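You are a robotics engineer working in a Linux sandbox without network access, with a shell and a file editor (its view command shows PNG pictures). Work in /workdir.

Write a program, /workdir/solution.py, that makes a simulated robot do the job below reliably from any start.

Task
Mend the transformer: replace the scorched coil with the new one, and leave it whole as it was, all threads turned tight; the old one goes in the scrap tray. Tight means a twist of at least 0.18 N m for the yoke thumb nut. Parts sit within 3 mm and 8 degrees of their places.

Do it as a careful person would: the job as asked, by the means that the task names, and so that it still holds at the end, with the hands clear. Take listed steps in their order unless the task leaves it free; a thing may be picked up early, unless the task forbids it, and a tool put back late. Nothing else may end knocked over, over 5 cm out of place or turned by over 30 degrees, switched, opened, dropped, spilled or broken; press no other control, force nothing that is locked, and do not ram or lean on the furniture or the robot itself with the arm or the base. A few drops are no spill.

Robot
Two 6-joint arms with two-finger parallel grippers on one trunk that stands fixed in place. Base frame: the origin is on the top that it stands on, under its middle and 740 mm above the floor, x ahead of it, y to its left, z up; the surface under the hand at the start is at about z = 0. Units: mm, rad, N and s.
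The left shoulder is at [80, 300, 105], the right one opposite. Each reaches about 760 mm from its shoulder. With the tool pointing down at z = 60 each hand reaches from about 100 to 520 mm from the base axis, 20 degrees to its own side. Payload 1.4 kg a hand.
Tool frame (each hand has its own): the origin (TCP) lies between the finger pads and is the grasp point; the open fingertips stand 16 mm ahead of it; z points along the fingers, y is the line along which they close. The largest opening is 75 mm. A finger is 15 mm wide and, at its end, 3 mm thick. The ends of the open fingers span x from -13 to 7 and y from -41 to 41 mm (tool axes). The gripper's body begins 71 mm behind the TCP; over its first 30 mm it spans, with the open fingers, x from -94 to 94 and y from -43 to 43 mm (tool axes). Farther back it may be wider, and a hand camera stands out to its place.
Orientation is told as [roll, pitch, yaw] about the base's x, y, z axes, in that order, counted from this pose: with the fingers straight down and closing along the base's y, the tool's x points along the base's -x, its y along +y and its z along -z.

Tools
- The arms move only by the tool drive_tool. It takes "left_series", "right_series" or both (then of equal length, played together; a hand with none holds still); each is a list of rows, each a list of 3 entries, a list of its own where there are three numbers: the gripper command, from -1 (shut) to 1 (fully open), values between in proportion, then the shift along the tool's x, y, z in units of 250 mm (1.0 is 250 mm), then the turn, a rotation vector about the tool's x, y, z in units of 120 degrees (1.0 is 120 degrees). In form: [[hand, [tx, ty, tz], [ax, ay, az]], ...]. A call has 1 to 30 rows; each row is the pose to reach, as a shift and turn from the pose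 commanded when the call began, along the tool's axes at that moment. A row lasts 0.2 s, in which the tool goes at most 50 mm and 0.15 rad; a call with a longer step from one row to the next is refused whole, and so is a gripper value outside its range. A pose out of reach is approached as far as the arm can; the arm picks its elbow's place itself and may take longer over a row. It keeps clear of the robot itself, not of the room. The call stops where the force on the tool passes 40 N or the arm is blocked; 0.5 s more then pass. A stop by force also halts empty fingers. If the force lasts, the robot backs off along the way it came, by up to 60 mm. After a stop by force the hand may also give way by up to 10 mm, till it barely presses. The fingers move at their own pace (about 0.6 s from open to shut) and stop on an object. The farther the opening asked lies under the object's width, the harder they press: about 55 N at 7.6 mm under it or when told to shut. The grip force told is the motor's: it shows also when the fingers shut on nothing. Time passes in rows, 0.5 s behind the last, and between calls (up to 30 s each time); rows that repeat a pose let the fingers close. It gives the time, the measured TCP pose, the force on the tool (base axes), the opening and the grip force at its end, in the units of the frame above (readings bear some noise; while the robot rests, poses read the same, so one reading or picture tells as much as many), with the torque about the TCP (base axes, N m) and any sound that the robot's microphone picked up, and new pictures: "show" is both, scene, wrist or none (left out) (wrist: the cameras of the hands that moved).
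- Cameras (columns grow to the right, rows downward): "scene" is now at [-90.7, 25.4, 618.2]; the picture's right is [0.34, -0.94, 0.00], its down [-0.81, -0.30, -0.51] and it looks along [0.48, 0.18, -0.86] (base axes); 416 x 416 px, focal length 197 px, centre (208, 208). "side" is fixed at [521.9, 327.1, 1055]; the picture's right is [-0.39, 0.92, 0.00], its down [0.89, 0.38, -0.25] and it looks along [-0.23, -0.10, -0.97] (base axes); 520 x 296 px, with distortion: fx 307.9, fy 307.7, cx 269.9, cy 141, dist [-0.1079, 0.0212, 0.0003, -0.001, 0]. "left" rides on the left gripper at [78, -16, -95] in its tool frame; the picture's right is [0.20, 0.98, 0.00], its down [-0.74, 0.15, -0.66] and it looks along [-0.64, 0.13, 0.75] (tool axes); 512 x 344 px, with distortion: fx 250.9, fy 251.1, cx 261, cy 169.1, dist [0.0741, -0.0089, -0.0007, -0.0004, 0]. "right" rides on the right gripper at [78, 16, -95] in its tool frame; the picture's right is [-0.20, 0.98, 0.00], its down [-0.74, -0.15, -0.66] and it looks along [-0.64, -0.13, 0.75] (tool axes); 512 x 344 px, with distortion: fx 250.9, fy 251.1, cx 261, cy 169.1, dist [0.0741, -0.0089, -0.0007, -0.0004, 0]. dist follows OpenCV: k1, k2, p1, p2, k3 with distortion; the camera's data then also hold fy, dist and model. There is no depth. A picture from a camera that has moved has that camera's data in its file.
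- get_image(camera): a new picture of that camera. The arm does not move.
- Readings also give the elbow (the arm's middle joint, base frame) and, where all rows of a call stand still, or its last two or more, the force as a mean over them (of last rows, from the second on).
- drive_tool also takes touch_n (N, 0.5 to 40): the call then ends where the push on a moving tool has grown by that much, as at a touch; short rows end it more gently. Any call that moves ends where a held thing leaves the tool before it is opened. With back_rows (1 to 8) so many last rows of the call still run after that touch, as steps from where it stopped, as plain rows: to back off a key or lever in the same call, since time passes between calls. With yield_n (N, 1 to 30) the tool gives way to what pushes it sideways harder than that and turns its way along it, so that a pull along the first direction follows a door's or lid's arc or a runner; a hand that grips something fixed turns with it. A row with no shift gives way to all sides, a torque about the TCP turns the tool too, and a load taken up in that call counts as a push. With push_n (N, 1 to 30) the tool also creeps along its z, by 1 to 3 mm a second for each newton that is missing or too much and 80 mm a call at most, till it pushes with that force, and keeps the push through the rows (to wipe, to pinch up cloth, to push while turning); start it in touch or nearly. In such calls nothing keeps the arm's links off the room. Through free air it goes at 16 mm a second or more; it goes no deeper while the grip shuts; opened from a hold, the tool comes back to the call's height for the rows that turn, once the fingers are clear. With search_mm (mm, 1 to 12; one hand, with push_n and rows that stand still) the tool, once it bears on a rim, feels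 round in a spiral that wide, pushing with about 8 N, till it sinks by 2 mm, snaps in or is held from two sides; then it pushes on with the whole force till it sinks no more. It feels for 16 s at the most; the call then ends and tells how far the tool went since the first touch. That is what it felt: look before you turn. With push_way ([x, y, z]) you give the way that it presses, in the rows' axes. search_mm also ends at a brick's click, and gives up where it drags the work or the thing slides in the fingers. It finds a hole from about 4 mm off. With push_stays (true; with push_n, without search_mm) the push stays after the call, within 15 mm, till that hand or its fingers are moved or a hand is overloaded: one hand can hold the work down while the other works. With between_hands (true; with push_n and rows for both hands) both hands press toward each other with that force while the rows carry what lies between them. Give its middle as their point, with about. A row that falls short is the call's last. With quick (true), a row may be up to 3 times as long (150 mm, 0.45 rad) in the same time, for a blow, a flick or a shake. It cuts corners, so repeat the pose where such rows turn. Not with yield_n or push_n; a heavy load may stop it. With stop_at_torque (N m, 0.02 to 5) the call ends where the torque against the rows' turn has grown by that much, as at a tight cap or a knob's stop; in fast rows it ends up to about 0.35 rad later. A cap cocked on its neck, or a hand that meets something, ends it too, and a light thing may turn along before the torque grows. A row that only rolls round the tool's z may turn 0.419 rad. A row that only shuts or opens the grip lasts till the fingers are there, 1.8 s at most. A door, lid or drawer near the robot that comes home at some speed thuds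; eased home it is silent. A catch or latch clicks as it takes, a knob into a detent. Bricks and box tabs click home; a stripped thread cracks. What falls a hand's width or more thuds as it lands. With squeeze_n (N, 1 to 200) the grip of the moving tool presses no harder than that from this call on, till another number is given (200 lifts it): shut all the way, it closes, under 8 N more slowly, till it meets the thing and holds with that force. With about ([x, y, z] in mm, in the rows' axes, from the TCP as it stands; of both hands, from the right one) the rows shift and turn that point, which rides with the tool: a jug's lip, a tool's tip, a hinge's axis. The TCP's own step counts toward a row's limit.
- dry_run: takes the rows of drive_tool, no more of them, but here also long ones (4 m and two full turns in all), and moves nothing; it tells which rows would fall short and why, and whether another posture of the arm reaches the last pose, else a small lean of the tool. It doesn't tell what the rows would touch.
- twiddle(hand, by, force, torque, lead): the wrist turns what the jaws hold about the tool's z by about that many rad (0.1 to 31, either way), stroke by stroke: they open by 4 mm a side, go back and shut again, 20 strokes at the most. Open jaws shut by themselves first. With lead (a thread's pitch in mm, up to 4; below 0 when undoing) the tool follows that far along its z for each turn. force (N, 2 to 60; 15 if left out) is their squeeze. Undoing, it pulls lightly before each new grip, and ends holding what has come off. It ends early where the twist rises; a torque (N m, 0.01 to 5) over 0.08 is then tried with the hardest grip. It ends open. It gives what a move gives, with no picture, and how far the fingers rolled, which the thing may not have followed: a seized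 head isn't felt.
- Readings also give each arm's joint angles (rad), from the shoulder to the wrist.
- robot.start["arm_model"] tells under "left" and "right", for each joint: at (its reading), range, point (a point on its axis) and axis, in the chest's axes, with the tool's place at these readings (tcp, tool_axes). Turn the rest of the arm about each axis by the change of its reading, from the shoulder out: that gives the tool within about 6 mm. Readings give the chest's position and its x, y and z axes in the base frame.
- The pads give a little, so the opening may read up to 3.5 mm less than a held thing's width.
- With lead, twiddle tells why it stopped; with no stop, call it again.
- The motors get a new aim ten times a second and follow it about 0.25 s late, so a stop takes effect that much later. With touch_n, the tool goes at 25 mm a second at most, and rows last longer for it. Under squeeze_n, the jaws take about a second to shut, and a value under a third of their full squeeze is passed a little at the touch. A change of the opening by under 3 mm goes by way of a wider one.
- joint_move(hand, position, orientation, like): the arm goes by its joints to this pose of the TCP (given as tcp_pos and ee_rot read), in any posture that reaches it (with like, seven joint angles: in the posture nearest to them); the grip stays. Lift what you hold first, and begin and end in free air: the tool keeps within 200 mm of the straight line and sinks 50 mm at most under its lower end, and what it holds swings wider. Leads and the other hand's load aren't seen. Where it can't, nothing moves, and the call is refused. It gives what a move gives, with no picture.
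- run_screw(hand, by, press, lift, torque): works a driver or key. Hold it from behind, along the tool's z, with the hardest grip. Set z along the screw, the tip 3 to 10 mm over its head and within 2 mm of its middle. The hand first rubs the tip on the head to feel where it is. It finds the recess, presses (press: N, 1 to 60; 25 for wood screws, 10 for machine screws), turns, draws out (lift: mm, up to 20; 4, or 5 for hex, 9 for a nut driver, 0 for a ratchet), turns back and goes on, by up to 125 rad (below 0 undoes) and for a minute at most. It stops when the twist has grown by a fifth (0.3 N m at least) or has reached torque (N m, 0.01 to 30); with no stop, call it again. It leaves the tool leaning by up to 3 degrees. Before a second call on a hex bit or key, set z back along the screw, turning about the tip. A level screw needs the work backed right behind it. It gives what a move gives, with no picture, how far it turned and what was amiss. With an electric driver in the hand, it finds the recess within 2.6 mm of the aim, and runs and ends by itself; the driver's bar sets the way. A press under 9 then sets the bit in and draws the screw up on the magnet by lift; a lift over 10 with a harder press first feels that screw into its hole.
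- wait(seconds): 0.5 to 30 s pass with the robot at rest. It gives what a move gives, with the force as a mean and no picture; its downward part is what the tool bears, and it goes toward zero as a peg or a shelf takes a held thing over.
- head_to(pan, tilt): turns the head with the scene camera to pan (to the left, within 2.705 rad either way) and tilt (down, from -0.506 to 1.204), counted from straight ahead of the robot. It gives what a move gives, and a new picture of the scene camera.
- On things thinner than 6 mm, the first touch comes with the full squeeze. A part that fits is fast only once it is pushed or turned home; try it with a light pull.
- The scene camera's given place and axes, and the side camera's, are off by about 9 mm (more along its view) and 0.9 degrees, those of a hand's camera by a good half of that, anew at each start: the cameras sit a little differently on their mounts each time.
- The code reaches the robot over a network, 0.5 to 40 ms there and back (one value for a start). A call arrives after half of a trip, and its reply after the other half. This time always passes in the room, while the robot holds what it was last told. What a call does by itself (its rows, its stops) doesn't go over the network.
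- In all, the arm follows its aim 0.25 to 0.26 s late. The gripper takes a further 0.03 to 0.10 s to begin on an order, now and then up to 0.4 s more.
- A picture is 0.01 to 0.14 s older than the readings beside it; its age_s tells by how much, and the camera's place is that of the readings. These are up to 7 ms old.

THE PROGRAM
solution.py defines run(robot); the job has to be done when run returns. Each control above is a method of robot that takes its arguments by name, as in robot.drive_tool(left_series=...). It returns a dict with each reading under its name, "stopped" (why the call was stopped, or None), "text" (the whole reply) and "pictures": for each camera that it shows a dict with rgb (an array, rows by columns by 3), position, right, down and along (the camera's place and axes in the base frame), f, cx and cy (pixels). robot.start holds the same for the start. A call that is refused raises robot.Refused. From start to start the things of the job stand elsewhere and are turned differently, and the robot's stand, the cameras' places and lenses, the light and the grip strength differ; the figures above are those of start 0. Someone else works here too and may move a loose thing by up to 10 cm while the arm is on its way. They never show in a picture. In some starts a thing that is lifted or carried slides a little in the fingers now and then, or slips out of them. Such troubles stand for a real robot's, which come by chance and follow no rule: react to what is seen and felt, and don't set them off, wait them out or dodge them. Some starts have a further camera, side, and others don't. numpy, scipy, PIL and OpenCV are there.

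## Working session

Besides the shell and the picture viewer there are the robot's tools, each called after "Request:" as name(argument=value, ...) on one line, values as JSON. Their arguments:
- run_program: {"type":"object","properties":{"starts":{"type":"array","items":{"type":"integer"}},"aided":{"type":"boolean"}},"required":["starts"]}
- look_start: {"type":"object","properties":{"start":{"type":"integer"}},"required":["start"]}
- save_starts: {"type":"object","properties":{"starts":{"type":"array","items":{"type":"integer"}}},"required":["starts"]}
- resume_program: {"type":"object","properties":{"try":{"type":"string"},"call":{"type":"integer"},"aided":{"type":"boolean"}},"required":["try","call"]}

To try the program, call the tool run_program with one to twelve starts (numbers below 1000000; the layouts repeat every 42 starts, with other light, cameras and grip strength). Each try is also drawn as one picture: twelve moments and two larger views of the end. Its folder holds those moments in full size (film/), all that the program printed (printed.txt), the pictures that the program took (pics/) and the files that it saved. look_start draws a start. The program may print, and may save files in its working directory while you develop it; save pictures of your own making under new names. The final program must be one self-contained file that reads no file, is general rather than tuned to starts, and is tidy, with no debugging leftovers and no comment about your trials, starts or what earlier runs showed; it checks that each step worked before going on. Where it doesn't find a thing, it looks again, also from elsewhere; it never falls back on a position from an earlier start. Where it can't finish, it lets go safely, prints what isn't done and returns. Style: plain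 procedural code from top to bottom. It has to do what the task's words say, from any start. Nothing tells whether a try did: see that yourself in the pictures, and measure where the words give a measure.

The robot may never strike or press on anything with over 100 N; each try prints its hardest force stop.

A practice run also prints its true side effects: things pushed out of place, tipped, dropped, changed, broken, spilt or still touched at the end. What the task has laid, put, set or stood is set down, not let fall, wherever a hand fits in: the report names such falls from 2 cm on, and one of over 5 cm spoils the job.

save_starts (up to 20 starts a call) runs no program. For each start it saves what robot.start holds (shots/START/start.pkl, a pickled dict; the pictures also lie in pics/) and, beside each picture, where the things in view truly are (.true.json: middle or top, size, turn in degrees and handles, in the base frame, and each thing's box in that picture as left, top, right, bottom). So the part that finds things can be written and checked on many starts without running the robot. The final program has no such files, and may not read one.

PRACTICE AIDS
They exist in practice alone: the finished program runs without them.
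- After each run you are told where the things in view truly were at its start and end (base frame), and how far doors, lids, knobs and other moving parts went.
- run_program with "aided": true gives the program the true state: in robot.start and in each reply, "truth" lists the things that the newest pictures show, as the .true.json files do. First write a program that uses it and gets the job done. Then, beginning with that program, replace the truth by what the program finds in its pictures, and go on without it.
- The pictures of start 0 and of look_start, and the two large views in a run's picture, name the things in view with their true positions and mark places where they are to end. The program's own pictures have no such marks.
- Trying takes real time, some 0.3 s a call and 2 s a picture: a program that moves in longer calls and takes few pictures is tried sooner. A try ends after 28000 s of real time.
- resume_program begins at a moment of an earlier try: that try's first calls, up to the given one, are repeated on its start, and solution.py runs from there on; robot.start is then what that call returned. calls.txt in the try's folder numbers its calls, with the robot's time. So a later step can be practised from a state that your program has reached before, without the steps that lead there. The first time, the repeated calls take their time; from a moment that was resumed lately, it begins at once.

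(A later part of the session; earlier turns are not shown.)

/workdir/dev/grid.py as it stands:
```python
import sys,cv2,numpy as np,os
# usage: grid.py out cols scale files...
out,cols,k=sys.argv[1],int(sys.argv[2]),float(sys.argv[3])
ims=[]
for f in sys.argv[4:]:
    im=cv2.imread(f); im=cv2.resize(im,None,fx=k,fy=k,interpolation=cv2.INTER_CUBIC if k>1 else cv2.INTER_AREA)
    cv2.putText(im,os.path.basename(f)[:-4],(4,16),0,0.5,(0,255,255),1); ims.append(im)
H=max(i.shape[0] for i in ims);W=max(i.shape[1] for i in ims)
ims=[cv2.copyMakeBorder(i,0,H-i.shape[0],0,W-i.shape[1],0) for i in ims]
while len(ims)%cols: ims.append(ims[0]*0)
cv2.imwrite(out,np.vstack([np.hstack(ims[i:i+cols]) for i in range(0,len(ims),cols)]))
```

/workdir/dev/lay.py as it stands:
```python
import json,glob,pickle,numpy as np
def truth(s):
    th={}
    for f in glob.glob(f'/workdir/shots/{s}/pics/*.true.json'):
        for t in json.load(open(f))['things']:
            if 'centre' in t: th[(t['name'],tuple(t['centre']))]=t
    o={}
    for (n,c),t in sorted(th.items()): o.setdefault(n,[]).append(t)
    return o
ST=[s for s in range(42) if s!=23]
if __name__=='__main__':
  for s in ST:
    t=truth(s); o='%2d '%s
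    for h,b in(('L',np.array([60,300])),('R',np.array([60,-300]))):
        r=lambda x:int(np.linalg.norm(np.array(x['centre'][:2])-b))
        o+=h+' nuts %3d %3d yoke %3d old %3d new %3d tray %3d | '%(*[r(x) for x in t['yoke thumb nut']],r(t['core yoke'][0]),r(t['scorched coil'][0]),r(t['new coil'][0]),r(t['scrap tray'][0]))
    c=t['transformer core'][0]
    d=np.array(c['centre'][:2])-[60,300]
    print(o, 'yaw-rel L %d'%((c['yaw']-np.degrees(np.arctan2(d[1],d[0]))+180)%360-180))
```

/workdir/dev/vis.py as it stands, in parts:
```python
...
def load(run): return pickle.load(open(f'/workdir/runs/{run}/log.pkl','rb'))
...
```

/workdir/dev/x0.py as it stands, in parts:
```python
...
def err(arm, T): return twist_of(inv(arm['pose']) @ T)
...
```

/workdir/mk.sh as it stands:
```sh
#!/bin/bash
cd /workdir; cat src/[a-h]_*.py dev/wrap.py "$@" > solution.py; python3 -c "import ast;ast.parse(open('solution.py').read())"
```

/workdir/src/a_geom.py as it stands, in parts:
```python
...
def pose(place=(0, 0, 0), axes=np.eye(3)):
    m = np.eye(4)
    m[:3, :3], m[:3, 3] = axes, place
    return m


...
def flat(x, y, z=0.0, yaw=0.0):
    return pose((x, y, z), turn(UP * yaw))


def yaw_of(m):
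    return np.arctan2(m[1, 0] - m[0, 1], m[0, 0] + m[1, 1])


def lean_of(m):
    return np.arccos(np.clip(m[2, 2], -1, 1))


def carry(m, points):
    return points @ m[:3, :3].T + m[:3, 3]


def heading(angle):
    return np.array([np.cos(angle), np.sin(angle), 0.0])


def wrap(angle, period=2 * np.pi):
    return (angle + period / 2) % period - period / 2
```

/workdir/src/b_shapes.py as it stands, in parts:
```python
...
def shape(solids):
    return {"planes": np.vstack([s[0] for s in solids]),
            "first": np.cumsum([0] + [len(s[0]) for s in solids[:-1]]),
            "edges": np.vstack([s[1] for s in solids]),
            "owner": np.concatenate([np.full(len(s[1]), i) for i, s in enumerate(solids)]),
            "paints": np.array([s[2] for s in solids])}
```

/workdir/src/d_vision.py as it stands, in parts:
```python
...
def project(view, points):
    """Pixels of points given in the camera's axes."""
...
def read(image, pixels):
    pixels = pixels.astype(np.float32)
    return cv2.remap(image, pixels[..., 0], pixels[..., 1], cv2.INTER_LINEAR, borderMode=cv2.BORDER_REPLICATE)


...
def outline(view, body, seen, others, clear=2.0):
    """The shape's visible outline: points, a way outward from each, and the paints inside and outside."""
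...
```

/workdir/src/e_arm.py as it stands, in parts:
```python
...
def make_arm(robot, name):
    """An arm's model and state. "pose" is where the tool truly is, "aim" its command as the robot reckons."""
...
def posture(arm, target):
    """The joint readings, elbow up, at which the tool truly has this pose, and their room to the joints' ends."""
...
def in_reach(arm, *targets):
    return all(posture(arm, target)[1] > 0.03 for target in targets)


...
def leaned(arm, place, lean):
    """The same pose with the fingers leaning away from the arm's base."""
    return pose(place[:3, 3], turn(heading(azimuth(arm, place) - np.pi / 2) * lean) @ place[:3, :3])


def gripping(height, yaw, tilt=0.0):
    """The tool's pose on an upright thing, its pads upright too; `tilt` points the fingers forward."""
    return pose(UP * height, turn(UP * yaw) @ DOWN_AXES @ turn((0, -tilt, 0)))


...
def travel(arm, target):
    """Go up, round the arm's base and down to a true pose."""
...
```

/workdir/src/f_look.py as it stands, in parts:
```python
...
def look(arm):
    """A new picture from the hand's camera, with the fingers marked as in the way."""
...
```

View /workdir/dev/m.png

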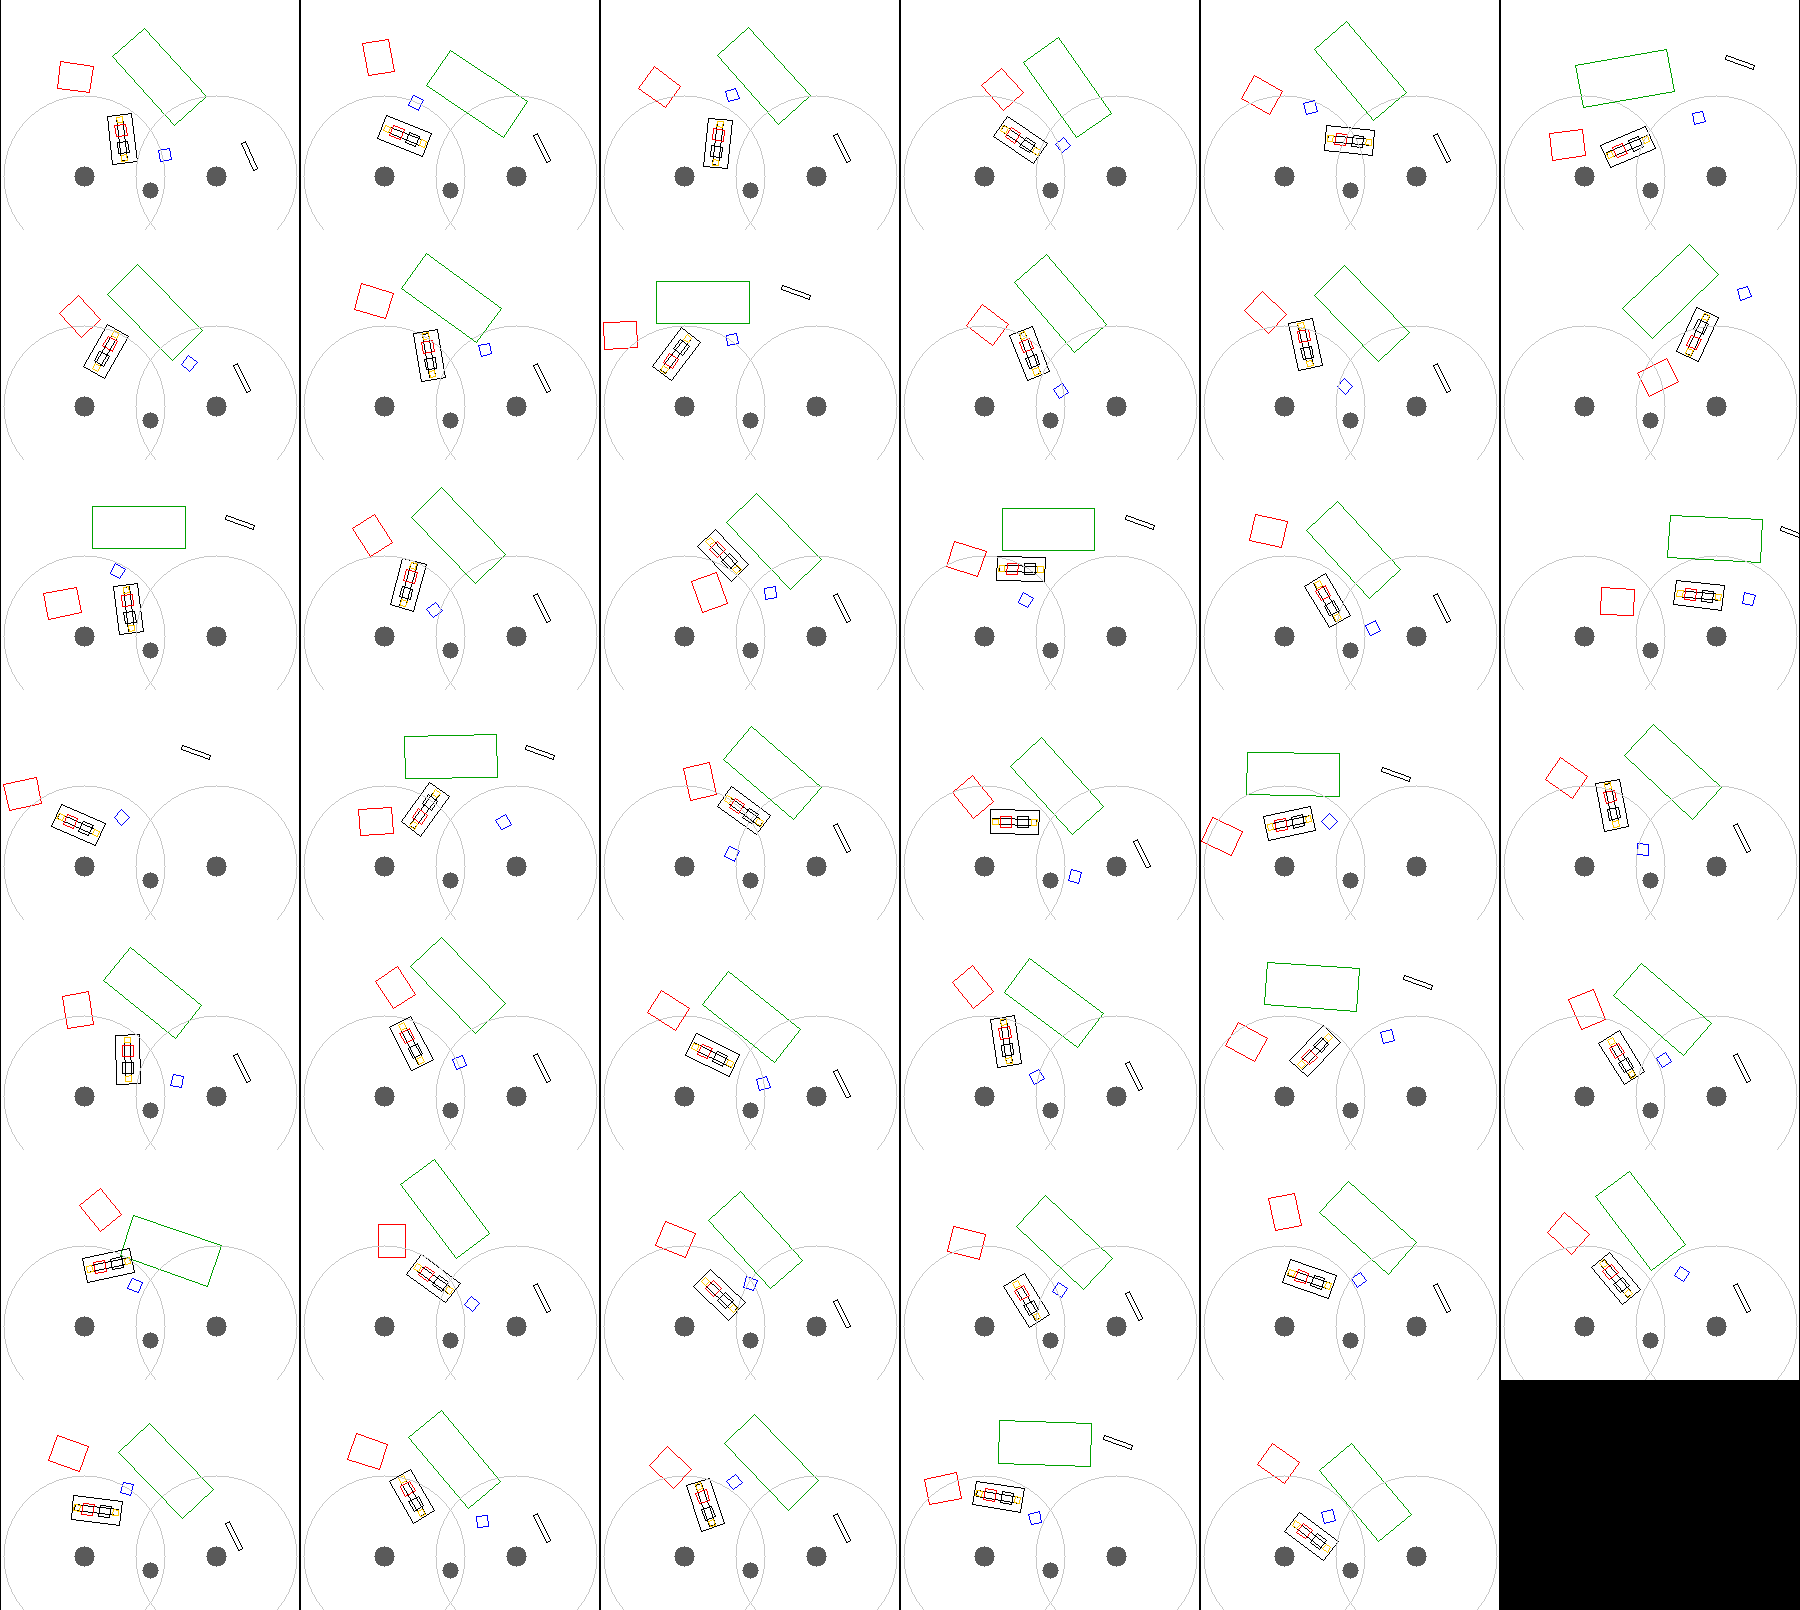

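```bash
cd /workdir && python3 - <<'E'
import pickle,sys
sys.path.insert(0,'dev')
from lay import *
for s in ST:
    st=pickle.load(open(f'shots/{s}/start.pkl','rb'))
    sc=st['pictures']['scene']
    print(s, 'side' in st['pictures'], st.get('head pan, tilt'), np.round(sc['position']), sc['rgb'].shape[:2], round(sc['f']), st['left_tcp_pos'], st['left_ee_rot'][1:], st['right_tcp_pos'], st['right_ee_rot'][1:], st['pictures']['left']['rgb'].shape[:2], round(st['pictures']['left']['f']))
print(st.keys())
E
python3 dev/grid.py dev/m.png 7 0.62 $(for s in $(seq 0 20); do echo shots/$s/pics/000_scene.png; done)
```

```text
0 True [0.353, 1.037] [-91.  25. 618.] (416, 416) 197 [396.9, 295.9, 125.6] [0.018, 0.002] [309.0, -296.7, 181.9] [-0.506, -0.003] (344, 512) 251
1 True [0.267, 0.997] [-86.  20. 621.] (416, 416) 200 [299.4, 243.1, 129.0] [0.009, -0.002] [304.1, -295.6, 181.4] [-0.497, -0.012] (344, 512) 251
2 True None [-105. -428.  724.] (416, 416) 410 [397.3, 295.8, 124.1] [0.014, 0.0] [308.9, -296.8, 181.7] [-0.506, 0.005] (344, 512) 251
3 True None [-536.  149.  482.] (416, 416) 373 [396.5, 295.8, 128.5] [0.021, 0.0] [307.4, -296.5, 293.3] [-0.499, 0.002] (344, 512) 251
4 True None [-236.  152.  916.] (416, 416) 327 [396.6, 296.3, 124.8] [0.018, 0.004] [309.1, -297.3, 182.0] [-0.506, 0.012] (344, 512) 251
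5 True None [-728. 1088. 1106.] (416, 416) 572 [395.5, 296.2, 145.6] [0.023, 0.003] [397.1, -295.9, 120.3] [0.028, 0.0] (344, 512) 251
6 True None [ -88. -229.  790.] (416, 416) 483 [396.1, 296.3, 130.0] [0.018, 0.002] [388.2, -219.1, 130.9] [-0.005, -0.005] (344, 512) 251
7 True None [ 258. -353.  876.] (416, 416) 454 [397.8, 296.4, 113.0] [0.012, 0.002] [299.1, -243.4, 125.6] [0.019, -0.012] (344, 512) 251
8 True None [466. 922. 828.] (416, 416) 453 [399.6, 296.2, 120.6] [0.005, 0.004] [397.1, -296.6, 120.7] [0.031, 0.0] (344, 512) 251
9 True None [-339.  136.  736.] (416, 416) 467 [397.3, 296.1, 125.3] [0.016, 0.003] [308.7, -296.5, 181.6] [-0.504, 0.002] (344, 512) 251
10 True None [  27. -427.  799.] (416, 416) 528 [396.6, 296.2, 126.1] [0.015, 0.0] [308.3, -296.8, 181.9] [-0.506, 0.0] (344, 512) 251
11 True [-0.101, 0.981] [-82.  -8. 622.] (416, 416) 187 [387.8, 220.9, 124.2] [0.016, -0.002] [396.8, -295.7, 125.0] [0.028, -0.002] (344, 512) 251
12 True None [ -18. -381.  908.] (416, 416) 447 [396.6, 295.7, 115.4] [0.017, 0.002] [397.2, -295.5, 120.7] [0.028, -0.007] (344, 512) 251
13 True None [-322.   79.  797.] (416, 416) 352 [399.3, 295.4, 141.6] [0.005, 0.0] [309.2, -295.9, 181.6] [-0.506, 0.0] (344, 512) 251
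14 True None [-394.   17.  710.] (416, 416) 378 [396.8, 295.9, 131.3] [0.019, 0.0] [309.7, -300.1, 181.5] [-0.508, 0.002] (344, 512) 251
15 True None [-248. -452.  796.] (416, 416) 572 [397.3, 295.6, 117.3] [0.014, 0.002] [395.7, -296.8, 122.8] [0.035, -0.002] (344, 512) 251
16 True None [  62. -506.  697.] (416, 416) 441 [397.6, 295.7, 118.8] [0.014, 0.0] [387.0, -221.6, 124.6] [0.021, 0.003] (344, 512) 251
17 True None [-300.  442.  701.] (416, 416) 364 [395.8, 296.4, 115.6] [0.021, 0.001] [397.8, -296.6, 120.7] [0.026, -0.002] (344, 512) 251
18 True None [ 513. -586.  773.] (416, 416) 572 [189.3, 622.4, 129.8] [-0.012, 0.003] [399.3, -295.7, 127.3] [0.016, 0.0] (344, 512) 251
19 True None [ 377. -598.  722.] (416, 416) 436 [396.6, 296.2, 114.4] [0.018, 0.002] [398.0, -296.0, 119.9] [0.024, -0.004] (344, 512) 251
20 True None [ 185. -399.  878.] (416, 416) 486 [396.9, 296.6, 122.6] [0.014, 0.002] [308.8, -295.7, 181.5] [-0.505, -0.002] (344, 512) 251
21 True [0.206, 1.089] [-92.  14. 614.] (416, 416) 171 [395.3, 296.9, 122.6] [0.023, 0.004] [299.1, -241.2, 120.4] [0.002, -0.002] (344, 512) 251
22 True None [216. 788. 965.] (416, 416) 410 [305.7, 296.6, 117.7] [0.009, 0.0] [398.0, -295.7, 120.5] [0.026, 0.0] (344, 512) 251
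24 True None [1036.  455.  645.] (416, 416) 375 [398.4, 296.0, 110.2] [0.01, 0.001] [309.5, -295.3, 180.7] [-0.504, 0.0] (344, 512) 251
25 True None [870. 338. 762.] (416, 416) 444 [396.5, 296.1, 125.6] [0.014, 0.004] [296.5, -243.6, 127.0] [0.024, 0.002] (344, 512) 251
26 True None [-361.   95.  690.] (416, 416) 406 [394.7, 296.7, 121.4] [0.028, 0.002] [298.1, -243.6, 127.0] [0.021, 0.0] (344, 512) 251
27 True None [-445.  -23.  607.] (416, 416) 370 [397.3, 296.3, 125.1] [0.014, 0.002] [298.6, -242.8, 122.6] [0.01, 0.002] (344, 512) 251
28 True None [ 145. -337.  883.] (416, 416) 494 [395.5, 295.9, 144.9] [0.023, 0.004] [299.4, -242.9, 294.3] [-0.484, -0.033] (344, 512) 251
29 True None [-232. -405.  828.] (416, 416) 467 [397.0, 295.7, 115.0] [0.017, 0.0] [397.3, -296.2, 120.7] [0.03, -0.002] (344, 512) 251
30 True None [459. 869. 637.] (416, 416) 508 [397.0, 295.6, 125.3] [0.017, 0.0] [306.5, -296.4, 294.3] [-0.501, 0.0] (344, 512) 251
31 True None [-167. -221.  834.] (416, 416) 513 [396.7, 295.7, 125.2] [0.018, 0.002] [307.6, -296.2, 181.2] [-0.508, 0.0] (344, 512) 251
32 True None [-320.   43.  675.] (416, 416) 397 [397.5, 295.3, 109.0] [0.014, 0.0] [388.6, -219.8, 122.0] [0.019, 0.002] (344, 512) 251
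33 True None [-578.  219. 1043.] (416, 416) 572 [396.2, 295.7, 130.7] [0.021, -0.002] [298.9, -242.7, 294.4] [-0.483, -0.031] (344, 512) 251
34 True None [866. 348. 863.] (416, 416) 363 [396.2, 295.8, 127.6] [0.019, 0.002] [300.4, -244.2, 293.0] [-0.482, -0.028] (344, 512) 251
35 True None [-458.  101.  672.] (416, 416) 358 [397.8, 295.7, 120.9] [0.012, 0.002] [302.7, -296.8, 178.5] [-0.483, -0.003] (344, 512) 251
36 True [0.073, 0.812] [-71.   6. 637.] (416, 416) 157 [395.9, 296.2, 117.5] [0.019, 0.003] [387.0, -220.8, 122.8] [0.026, 0.0] (344, 512) 251
37 True [0.429, 0.944] [-87.  33. 625.] (416, 416) 209 [396.3, 296.0, 131.7] [0.017, 0.0] [299.9, -242.1, 292.8] [-0.48, -0.033] (344, 512) 251
38 True [0.141, 1.007] [-83.  11. 617.] (416, 416) 164 [396.3, 296.2, 126.5] [0.018, 0.002] [387.6, -220.2, 130.8] [0.0, -0.002] (344, 512) 251
39 True [0.483, 1.033] [-94.  34. 618.] (416, 416) 201 [397.1, 295.9, 128.3] [0.018, 0.002] [309.2, -296.5, 181.8] [-0.508, 0.017] (344, 512) 251
40 True None [-240. -425.  806.] (416, 416) 488 [396.0, 295.8, 114.8] [0.02, 0.0] [396.6, -296.0, 120.4] [0.031, -0.002] (344, 512) 251
41 True None [-468.  131.  683.] (416, 416) 360 [397.4, 296.1, 119.5] [0.014, 0.002] [302.6, -242.7, 288.8] [-0.466, -0.026] (344, 512) 251
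dict_keys(['stopped', 'text', 'clock', 'left_tcp_pos', 'left_ee_rot', 'left_contact_force', 'left_torque', 'left_finger_gap', 'left_grasp_force', 'left_joint angles', 'left_elbow', 'right_tcp_pos', 'right_ee_rot', 'right_contact_force', 'right_torque', 'right_finger_gap', 'right_grasp_force', 'right_joint angles', 'right_elbow', 'chest position', 'chest axes', 'pictures', 'arm_model'])
```

View /workdir/dev/m.png

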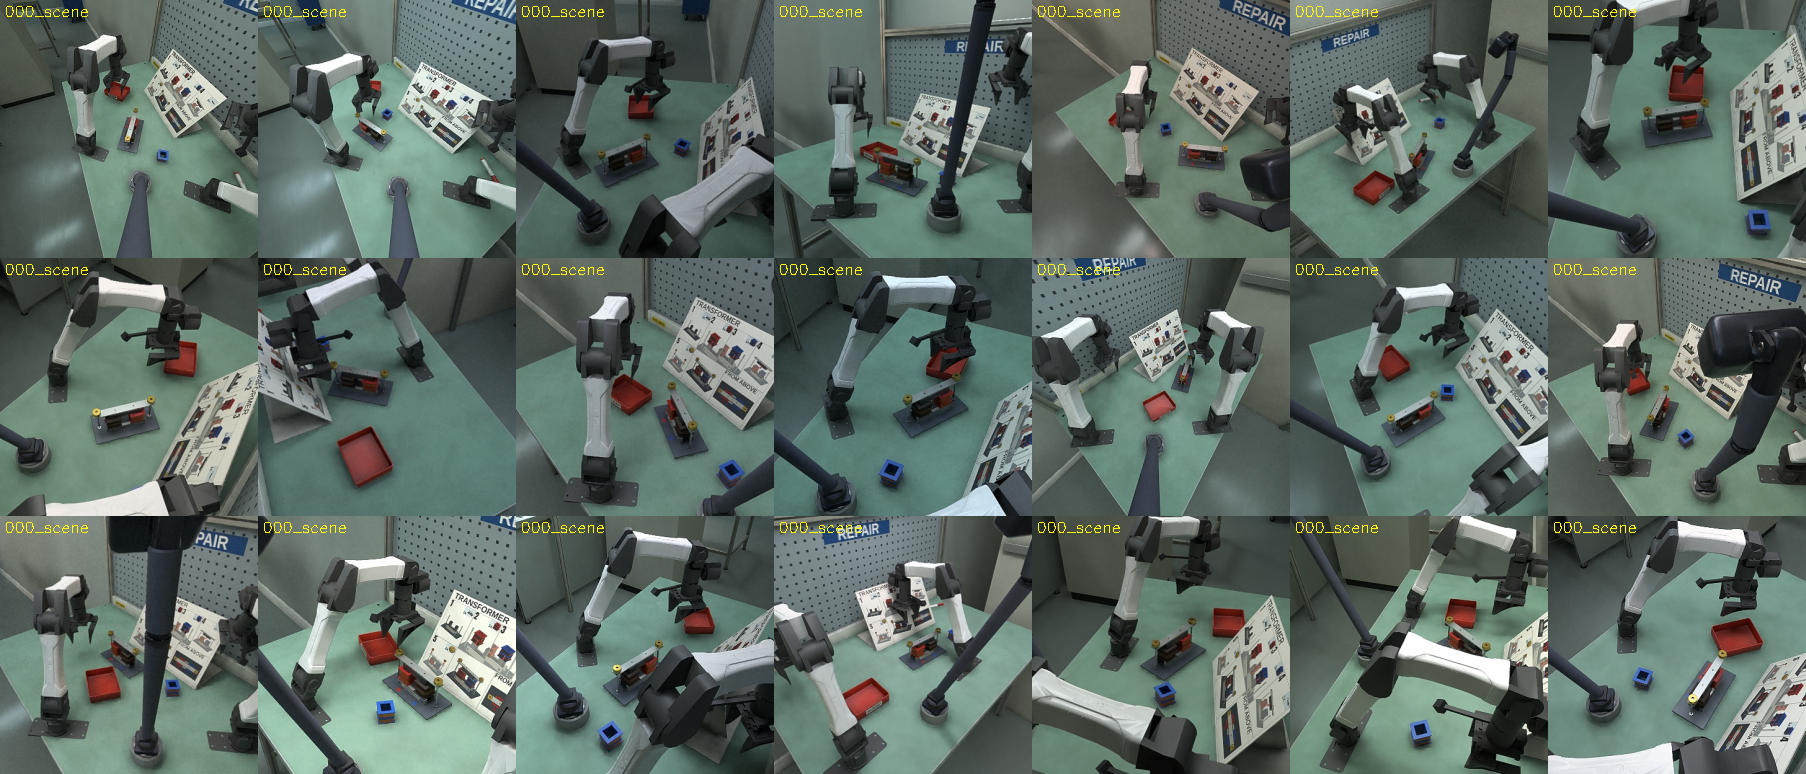

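```bash
cd /workdir && cat > dev/off.py <<'E'
import pickle,sys,time,glob,os,types
sys.path.insert(0,'/workdir/dev')
for f in sorted(glob.glob('/workdir/src/[a-h]_*.py')): exec(compile(open(f).read(),f,'exec'))
np.set_printoptions(precision=2,suppress=True,linewidth=200)
import lay
ST=lay.ST
def start_of(s): return pickle.load(open(f'/workdir/shots/{s}/start.pkl','rb'))
def arms_of(st):
    r=types.SimpleNamespace(start=st); return [make_arm(r,n) for n in('left','right')]
def tp(t): return flat(*t['centre'][:2],t['foot_top_z'][0],np.radians(t['yaw']))
def show(m): return '(%.1f %.1f %.1f | yaw %.1f lean %.1f)' % (*m[:3, 3], np.degrees(yaw_of(m)), np.degrees(lean_of(m)))
def six(v): return '[%.1f %.1f %.1f | %.1f %.1f %.1f]' % (*v[:3], *np.degrees(v[3:]))
def log(*a): pass
def overlay(*a): pass
def draw(view,items,k=1,gam=0.7):
    im=cv2.resize((255*(view['rgb'][:,:,::-1]/255.)**gam).astype(np.uint8),None,fx=k,fy=k,interpolation=cv2.INTER_CUBIC)
    back=inv(view['camera'])
    for (body,place),col in zip(items,[(0,255,255),(255,0,255),(255,255,0),(0,255,0)]*3):
        others=view.get('others',[])+[(b,back@p) for b,p in items if p is not place]
        uv=(project(view,carry(back@place,outline(view,body,back@place,others)[0]))+.5)*k-.5
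        for u in uv: cv2.circle(im,(int(round(u[0]*4)),int(round(u[1]*4))),3,col,-1,cv2.LINE_AA,2)
    return im
def grid(ims,cols,out='/workdir/dev/m.png'):
    H=max(i.shape[0] for i in ims);W=max(i.shape[1] for i in ims)
    ims=[cv2.copyMakeBorder(i,0,H-i.shape[0],0,W-i.shape[1],0) for i in ims]
    while len(ims)%cols: ims.append(ims[0]*0)
    cv2.imwrite(out,np.vstack([np.hstack(ims[i:i+cols]) for i in range(0,len(ims),cols)]))
E
cat > dev/t9.py <<'E'
exec(open('/workdir/dev/off.py').read())
L,R=arms_of(start_of(0))
print(L['range'])
for r in (130,150,170,190,220):
  for yaw in (0,0.75,1.5):
    o=[]
    for lean in (0,0.1,0.2):
        zs=[z for z in range(0,300,4) if in_reach(L,leaned(L,flat(60+r,300)@gripping(z,yaw),lean))]
        o.append((min(zs),max(zs)) if zs else None)
    print(r,yaw,o,posture(L,flat(60+r,300)@gripping(170,yaw))[0])
for s in ST:
    t=lay.truth(s); c=np.array(t['new coil'][0]['centre'][:2])
    b=np.array([60,300]) if s not in(11,17) else np.array([60,-300])
    d=c-b; k=np.clip(-b@d/(d@d),0,1)
    o='%2d coil %s r %d rel-yaw %d mast %d other r %d'%(s,c,norm(d),np.degrees(wrap(np.radians(t['new coil'][0]['yaw'])-np.arctan2(d[1],d[0]),np.pi/2)),norm(b+k*d),norm(c-b*(1,-1)))
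    o+=' in core %s'%np.round(carry(inv(tp(t['transformer core'][0])),np.r_[c,0])[:2])
    if 'leaflet' in t: o+=' in leaflet %s'%np.round(carry(inv(tp(t['leaflet'][0])),np.r_[c,0])[:2])
    print(o)
E
python3 dev/t9.py
```

```text
[[-2.58  3.02]
 [-1.54  2.06]
 [ 0.03  3.05]
 [-1.54  1.54]
 [ 0.03  3.11]
 [-2.06  2.06]]
130 0 [(0, 152), (20, 168), (36, 180)] [-0.   -0.35  1.93  1.56  1.57 -0.  ]
130 0.75 [(12, 148), (28, 164), (44, 176)] [-0.18 -0.39  1.95  1.57  1.57  0.57]
130 1.5 [(32, 136), (48, 152), (60, 164)] [-0.32 -0.48  2.    1.62  1.57  1.18]
150 0 [(0, 160), (0, 176), (24, 192)] [-0.   -0.28  1.88  1.54  1.57 -0.  ]
150 0.75 [(0, 156), (12, 172), (32, 188)] [-0.16 -0.31  1.91  1.55  1.57  0.59]
150 1.5 [(16, 148), (36, 164), (52, 180)] [-0.28 -0.41  1.97  1.58  1.57  1.22]
170 0 [(0, 164), (0, 180), (4, 200)] [-0.   -0.21  1.83  1.52  1.57 -0.  ]
170 0.75 [(0, 164), (0, 180), (16, 196)] [-0.15 -0.24  1.86  1.53  1.57  0.6 ]
170 1.5 [(0, 156), (20, 172), (40, 192)] [-0.25 -0.34  1.92  1.56  1.57  1.25]
190 0 [(0, 168), (0, 188), (0, 204)] [-0.   -0.13  1.77  1.5   1.57 -0.  ]
190 0.75 [(0, 168), (0, 184), (0, 204)] [-0.13 -0.17  1.8   1.51  1.57  0.62]
190 1.5 [(0, 160), (0, 180), (28, 200)] [-0.22 -0.26  1.87  1.53  1.57  1.28]
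220 0 [(0, 172), (0, 192), (0, 212)] [-0.   -0.02  1.66  1.5   1.57 -0.  ]
220 0.75 [(0, 172), (0, 192), (0, 212)] [-0.12 -0.06  1.7   1.5   1.57  0.63]
220 1.5 [(0, 168), (0, 188), (0, 212)] [-0.19 -0.16  1.79  1.51  1.57  1.31]
 0 coil [160. -68.] r 381 rel-yaw -5 mast 136 other r 252 in core [ 96. 185.] in leaflet [ 281. -219.]
 1 coil [395. 154.] r 365 rel-yaw 0 mast 298 other r 564 in core [ -9. 158.] in leaflet [-206. -191.]
 2 coil [432.  81.] r 431 rel-yaw -41 mast 288 other r 532 in core [-226.   42.] in leaflet [ -32. -165.]
 3 coil [205. -59.] r 387 rel-yaw 18 mast 167 other r 281 in core [172.  91.] in leaflet [ 200. -167.]
 4 coil [376. 179.] r 338 rel-yaw 36 mast 301 other r 573 in core [-192.  132.] in leaflet [ -19. -279.]
 5 coil [ 329. -221.] r 586 rel-yaw -16 mast 190 other r 280 in core [348.  -2.] in leaflet [ 298. -232.]
 6 coil [ 257. -179.] r 517 rel-yaw 26 mast 169 other r 231 in core [-141.  356.] in leaflet [274. -53.]
 7 coil [ 319. -160.] r 527 rel-yaw -16 mast 199 other r 294 in core [ 15. 255.] in leaflet [ 261. -101.]
 8 coil [366.  80.] r 376 rel-yaw -44 mast 278 other r 487 in core [ 207. -163.] in leaflet [ 134. -167.]
 9 coil [132. -49.] r 356 rel-yaw 20 mast 119 other r 261 in core [209.  71.] in leaflet [ 301. -259.]
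10 coil [153.  22.] r 293 rel-yaw 28 mast 152 other r 335 in core [223. 137.] in leaflet [ 186. -284.]
11 coil [ 577. -428.] r 532 rel-yaw 33 mast 305 other r 892 in core [ 261. -112.] in leaflet [ 235. -236.]
12 coil [358. 146.] r 335 rel-yaw -2 mast 294 other r 536 in core [-177.  -29.] in leaflet [ -96. -200.]
13 coil [182.  71.] r 259 rel-yaw 11 mast 194 other r 390 in core [ 81. 144.] in leaflet [ 167. -314.]
14 coil [259. -93.] r 440 rel-yaw -17 mast 189 other r 287 in core [272.  35.] in leaflet [ 159. -174.]
15 coil [226. 111.] r 251 rel-yaw 17 mast 243 other r 443 in core [  25. -141.] in leaflet [-103. -322.]
16 coil [ 100. -103.] r 404 rel-yaw 21 mast 89 other r 201 in core [209. 116.] in leaflet [ 318. -180.]
17 coil [ 230. -449.] r 226 rel-yaw 28 mast 305 other r 768 in core [227.   6.] in leaflet [ 167. -268.]
18 coil [283. 128.] r 281 rel-yaw -6 mast 274 other r 482 in core [167. 110.]
19 coil [ 262. -243.] r 579 rel-yaw 11 mast 160 other r 209 in core [ 162. -323.] in leaflet [ 234. -302.]
20 coil [119.  82.] r 225 rel-yaw -39 mast 144 other r 386 in core [  71. -189.] in leaflet [ 102. -396.]
21 coil [  17. -113.] r 415 rel-yaw -10 mast 28 other r 191 in core [ 277. -241.] in leaflet [ 358. -213.]
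22 coil [266.  93.] r 292 rel-yaw 0 mast 254 other r 443 in core [180. -30.] in leaflet [ 169. -211.]
24 coil [139.  31.] r 280 rel-yaw -18 mast 142 other r 340 in core [224. 100.] in leaflet [ 141. -350.]
25 coil [ 132. -124.] r 430 rel-yaw -21 mast 109 other r 190 in core [106. 220.] in leaflet [ 339. -241.]
26 coil [215. -44.] r 377 rel-yaw -4 mast 177 other r 299 in core [181. 153.] in leaflet [ 258. -241.]
27 coil [121. -60.] r 365 rel-yaw 6 mast 109 other r 247 in core [263. -14.] in leaflet [ 230. -200.]
28 coil [151.  61.] r 255 rel-yaw 9 mast 162 other r 372 in core [178. 114.] in leaflet [ 139. -314.]
29 coil [ 334. -170.] r 544 rel-yaw -14 mast 202 other r 303 in core [ 275. -190.] in leaflet [ 359. -201.]
30 coil [226. -64.] r 400 rel-yaw 8 mast 179 other r 288 in core [112. 158.] in leaflet [ 157. -170.]
31 coil [248.  68.] r 298 rel-yaw 28 mast 235 other r 413 in core [  98. -115.] in leaflet [-102. -201.]
32 coil [ 164. -100.] r 413 rel-yaw 36 mast 133 other r 225 in core [209.  10.] in leaflet [ 418. -162.]
33 coil [255.  -1.] r 358 rel-yaw 37 mast 213 other r 356 in core [ 67. 132.] in leaflet [ 131. -150.]
34 coil [226. -45.] r 382 rel-yaw 29 mast 184 other r 304 in core [ 41. 152.] in leaflet [ 133. -174.]
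35 coil [274. -41.] r 402 rel-yaw 3 mast 210 other r 335 in core [212.  71.] in leaflet [ 127. -203.]
36 coil [ 300. -146.] r 506 rel-yaw 28 mast 194 other r 285 in core [178. 243.] in leaflet [307.   5.]
37 coil [369. 105.] r 365 rel-yaw 17 mast 285 other r 509 in core [125. 113.] in leaflet [ -65. -184.]
38 coil [ 222. -149.] r 477 rel-yaw -15 mast 158 other r 221 in core [260. 222.] in leaflet [297. -82.]
39 coil [400.  71.] r 409 rel-yaw -16 mast 282 other r 503 in core [-56. 158.] in leaflet [ -53. -184.]
40 coil [236.  67.] r 292 rel-yaw -23 mast 228 other r 407 in core [181. -70.] in leaflet [ -32. -340.]
41 coil [243.  98.] r 272 rel-yaw -28 mast 245 other r 438 in core [  7. 119.] in leaflet [ -24. -198.]
```

```bash
cd /workdir && cat > dev/x8.py <<'E'
def main(robot):
    t0 = time.time()
    arms = [make_arm(robot, n) for n in ('left', 'right')]
    V = []
    for arm in arms:
        inward = -np.sign(arm['base'][1])
        for az, yaw in ((0, -1.5), (0, -0.75), (0, 0), (0.65, 0), (1.3, 0), (1.3, 0.6)):
            T = leaned(arm, pose(arm['base'] + heading(az * inward) * 175) @ gripping(175, (az + yaw) * inward), 0.15)
            ok = travel(arm, T)
            v = look(arm)
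            V.append(dict(arm=arm['name'], n=NCALL[0], joints=arm['joints'], gap=arm['gap']))
            log('view', ok, six(err(arm, T)))
    pickle.dump(V, open('V.pkl', 'wb'))
    log('real', time.time() - t0)
E
./mk.sh dev/x0.py dev/x8.py
```

```text
(no output)
```

Request:
run_program(starts=[3,6,11,21], aided=true)

```text
start 3: the program ran to its end; ended at 43 s after 24 calls; force stops 0; side effects: none; picture: runs/017_start3/film.png
truly, at the start (base frame, mm): transformer core middle [226.0, 134.0, 57.0], turned -124.0 degrees; red transformer coil middle [248.0, 167.0, 55.0], turned -124.0 degrees; new coil middle [205.0, -59.0, 22.0], turned 130.0 degrees; core yoke middle [226.0, 134.0, 91.0], turned -124.0 degrees; yoke thumb nut middle [275.0, 207.0, 111.0], turned -124.0 degrees; yoke thumb nut middle [177.0, 61.0, 111.0], turned -124.0 degrees; scorched coil middle [204.0, 102.0, 55.0], turned -124.0 degrees; scrap tray top [458.0, 215.0, 4.0], turned -138.0 degrees; scrap tray middle [458.0, 215.0, 20.0], turned -138.0 degrees; leaflet middle [465.0, -81.0, 133.0], turned -145.0 degrees
truly, at the end (base frame, mm): transformer core middle [226.0, 134.0, 57.0], turned -124.0 degrees; red transformer coil middle [248.0, 167.0, 55.0], turned -124.0 degrees; new coil middle [205.0, -59.0, 22.0], turned 130.0 degrees; core yoke middle [226.0, 134.0, 91.0], turned -124.0 degrees; yoke thumb nut middle [275.0, 207.0, 111.0], turned -124.0 degrees; yoke thumb nut middle [177.0, 61.0, 111.0], turned -124.0 degrees; scorched coil middle [204.0, 102.0, 55.0], turned -124.0 degrees; scrap tray top [458.0, 215.0, 4.0], turned -138.0 degrees; leaflet middle [467.0, -79.0, 133.0], turned -146.0 degrees; marker pen middle [120.0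, -488.0, 9.0], turned -155.0 degrees; scrap tray middle [458.0, 215.0, 20.0], turned -138.0 degrees

start 6: the program ran to its end; ended at 43 s after 24 calls; force stops 0; side effects: none; picture: runs/017_start6/film.png
truly, at the start (base frame, mm): transformer core middle [313.0, 200.0, 57.0], turned 150.0 degrees; red transformer coil middle [347.0, 181.0, 55.0], turned 150.0 degrees; new coil middle [257.0, -179.0, 22.0], turned 49.0 degrees; core yoke middle [313.0, 200.0, 91.0], turned 150.0 degrees; yoke thumb nut middle [389.0, 156.0, 111.0], turned 150.0 degrees; yoke thumb nut middle [237.0, 244.0, 111.0], turned 150.0 degrees; scorched coil middle [279.0, 220.0, 55.0], turned 150.0 degrees; scrap tray top [471.0, 318.0, 4.0], turned -137.0 degrees; scrap tray middle [471.0, 318.0, 20.0], turned -137.0 degrees; leaflet middle [488.0, -23.0, 133.0], turned -135.0 degrees; marker pen middle [191.0, -417.0, 9.0], turned -155.0 degrees
truly, at the end (base frame, mm): transformer core middle [313.0, 200.0, 57.0], turned 150.0 degrees; red transformer coil middle [347.0, 181.0, 55.0], turned 150.0 degrees; new coil middle [257.0, -179.0, 22.0], turned 49.0 degrees; core yoke middle [313.0, 200.0, 91.0], turned 150.0 degrees; yoke thumb nut middle [389.0, 156.0, 111.0], turned 150.0 degrees; yoke thumb nut middle [237.0, 244.0, 111.0], turned 150.0 degrees; scorched coil middle [279.0, 220.0, 55.0], turned 150.0 degrees; scrap tray top [471.0, 318.0, 4.0], turned -137.0 degrees; marker pen middle [191.0, -417.0, 9.0], turned -155.0 degrees; leaflet middle [483.0, -22.0, 133.0], turned -137.0 degrees; scrap tray middle [471.0, 318.0, 20.0], turned -137.0 degrees

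start 11: the program ran to its end; ended at 44 s after 24 calls; force stops 0; side effects: none; picture: runs/017_start11/film.png
truly, at the start (base frame, mm): transformer core middle [388.0, -216.0, 57.0], turned -25.0 degrees; red transformer coil middle [352.0, -200.0, 55.0], turned -25.0 degrees; new coil middle [577.0, -428.0, 22.0], turned -70.0 degrees; core yoke middle [388.0, -216.0, 91.0], turned -25.0 degrees; yoke thumb nut middle [308.0, -179.0, 111.0], turned -25.0 degrees; yoke thumb nut middle [468.0, -253.0, 111.0], turned -25.0 degrees; scorched coil middle [423.0, -232.0, 55.0], turned -25.0 degrees; scrap tray top [194.0, -37.0, 4.0], turned -63.0 degrees; leaflet middle [584.0, -95.0, 133.0], turned -46.0 degrees; scrap tray middle [194.0, -37.0, 20.0], turned -63.0 degrees
truly, at the end (base frame, mm): transformer core middle [388.0, -216.0, 57.0], turned -25.0 degrees; red transformer coil middle [352.0, -200.0, 55.0], turned -25.0 degrees; new coil middle [577.0, -428.0, 22.0], turned -70.0 degrees; core yoke middle [388.0, -216.0, 91.0], turned -25.0 degrees; yoke thumb nut middle [308.0, -179.0, 111.0], turned -25.0 degrees; yoke thumb nut middle [468.0, -253.0, 111.0], turned -25.0 degrees; scorched coil middle [423.0, -232.0, 55.0], turned -25.0 degrees; scrap tray top [194.0, -37.0, 4.0], turned -63.0 degrees; scrap tray middle [194.0, -37.0, 20.0], turned -63.0 degrees

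start 21: the program ran to its end; ended at 40 s after 24 calls; force stops 0; side effects: none; picture: runs/017_start21/film.png
truly, at the start (base frame, mm): transformer core middle [263.0, 160.0, 57.0], turned -91.0 degrees; red transformer coil middle [264.0, 199.0, 55.0], turned -91.0 degrees; new coil middle [17.0, -113.0, 22.0], turned -16.0 degrees; core yoke middle [263.0, 160.0, 91.0], turned -91.0 degrees; yoke thumb nut middle [264.0, 248.0, 111.0], turned -91.0 degrees; yoke thumb nut middle [262.0, 72.0, 111.0], turned -91.0 degrees; scorched coil middle [263.0, 121.0, 55.0], turned -91.0 degrees; scrap tray top [377.0, 351.0, 4.0], turned -140.0 degrees; scrap tray middle [377.0, 351.0, 20.0], turned -140.0 degrees; leaflet middle [426.0, -32.0, 133.0], turned -138.0 degrees; marker pen middle [120.0, -417.0, 9.0], turned -155.0 degrees
truly, at the end (base frame, mm): transformer core middle [263.0, 160.0, 57.0], turned -91.0 degrees; red transformer coil middle [264.0, 199.0, 55.0], turned -91.0 degrees; new coil middle [17.0, -113.0, 22.0], turned -16.0 degrees; core yoke middle [263.0, 160.0, 91.0], turned -91.0 degrees; yoke thumb nut middle [264.0, 248.0, 111.0], turned -91.0 degrees; yoke thumb nut middle [262.0, 72.0, 111.0], turned -91.0 degrees; scorched coil middle [263.0, 121.0, 55.0], turned -91.0 degrees; marker pen middle [120.0, -417.0, 9.0], turned -155.0 degrees; leaflet middle [407.0, -10.0, 133.0], turned -148.0 degrees; scrap tray middle [377.0, 351.0, 20.0], turned -140.0 degrees
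```

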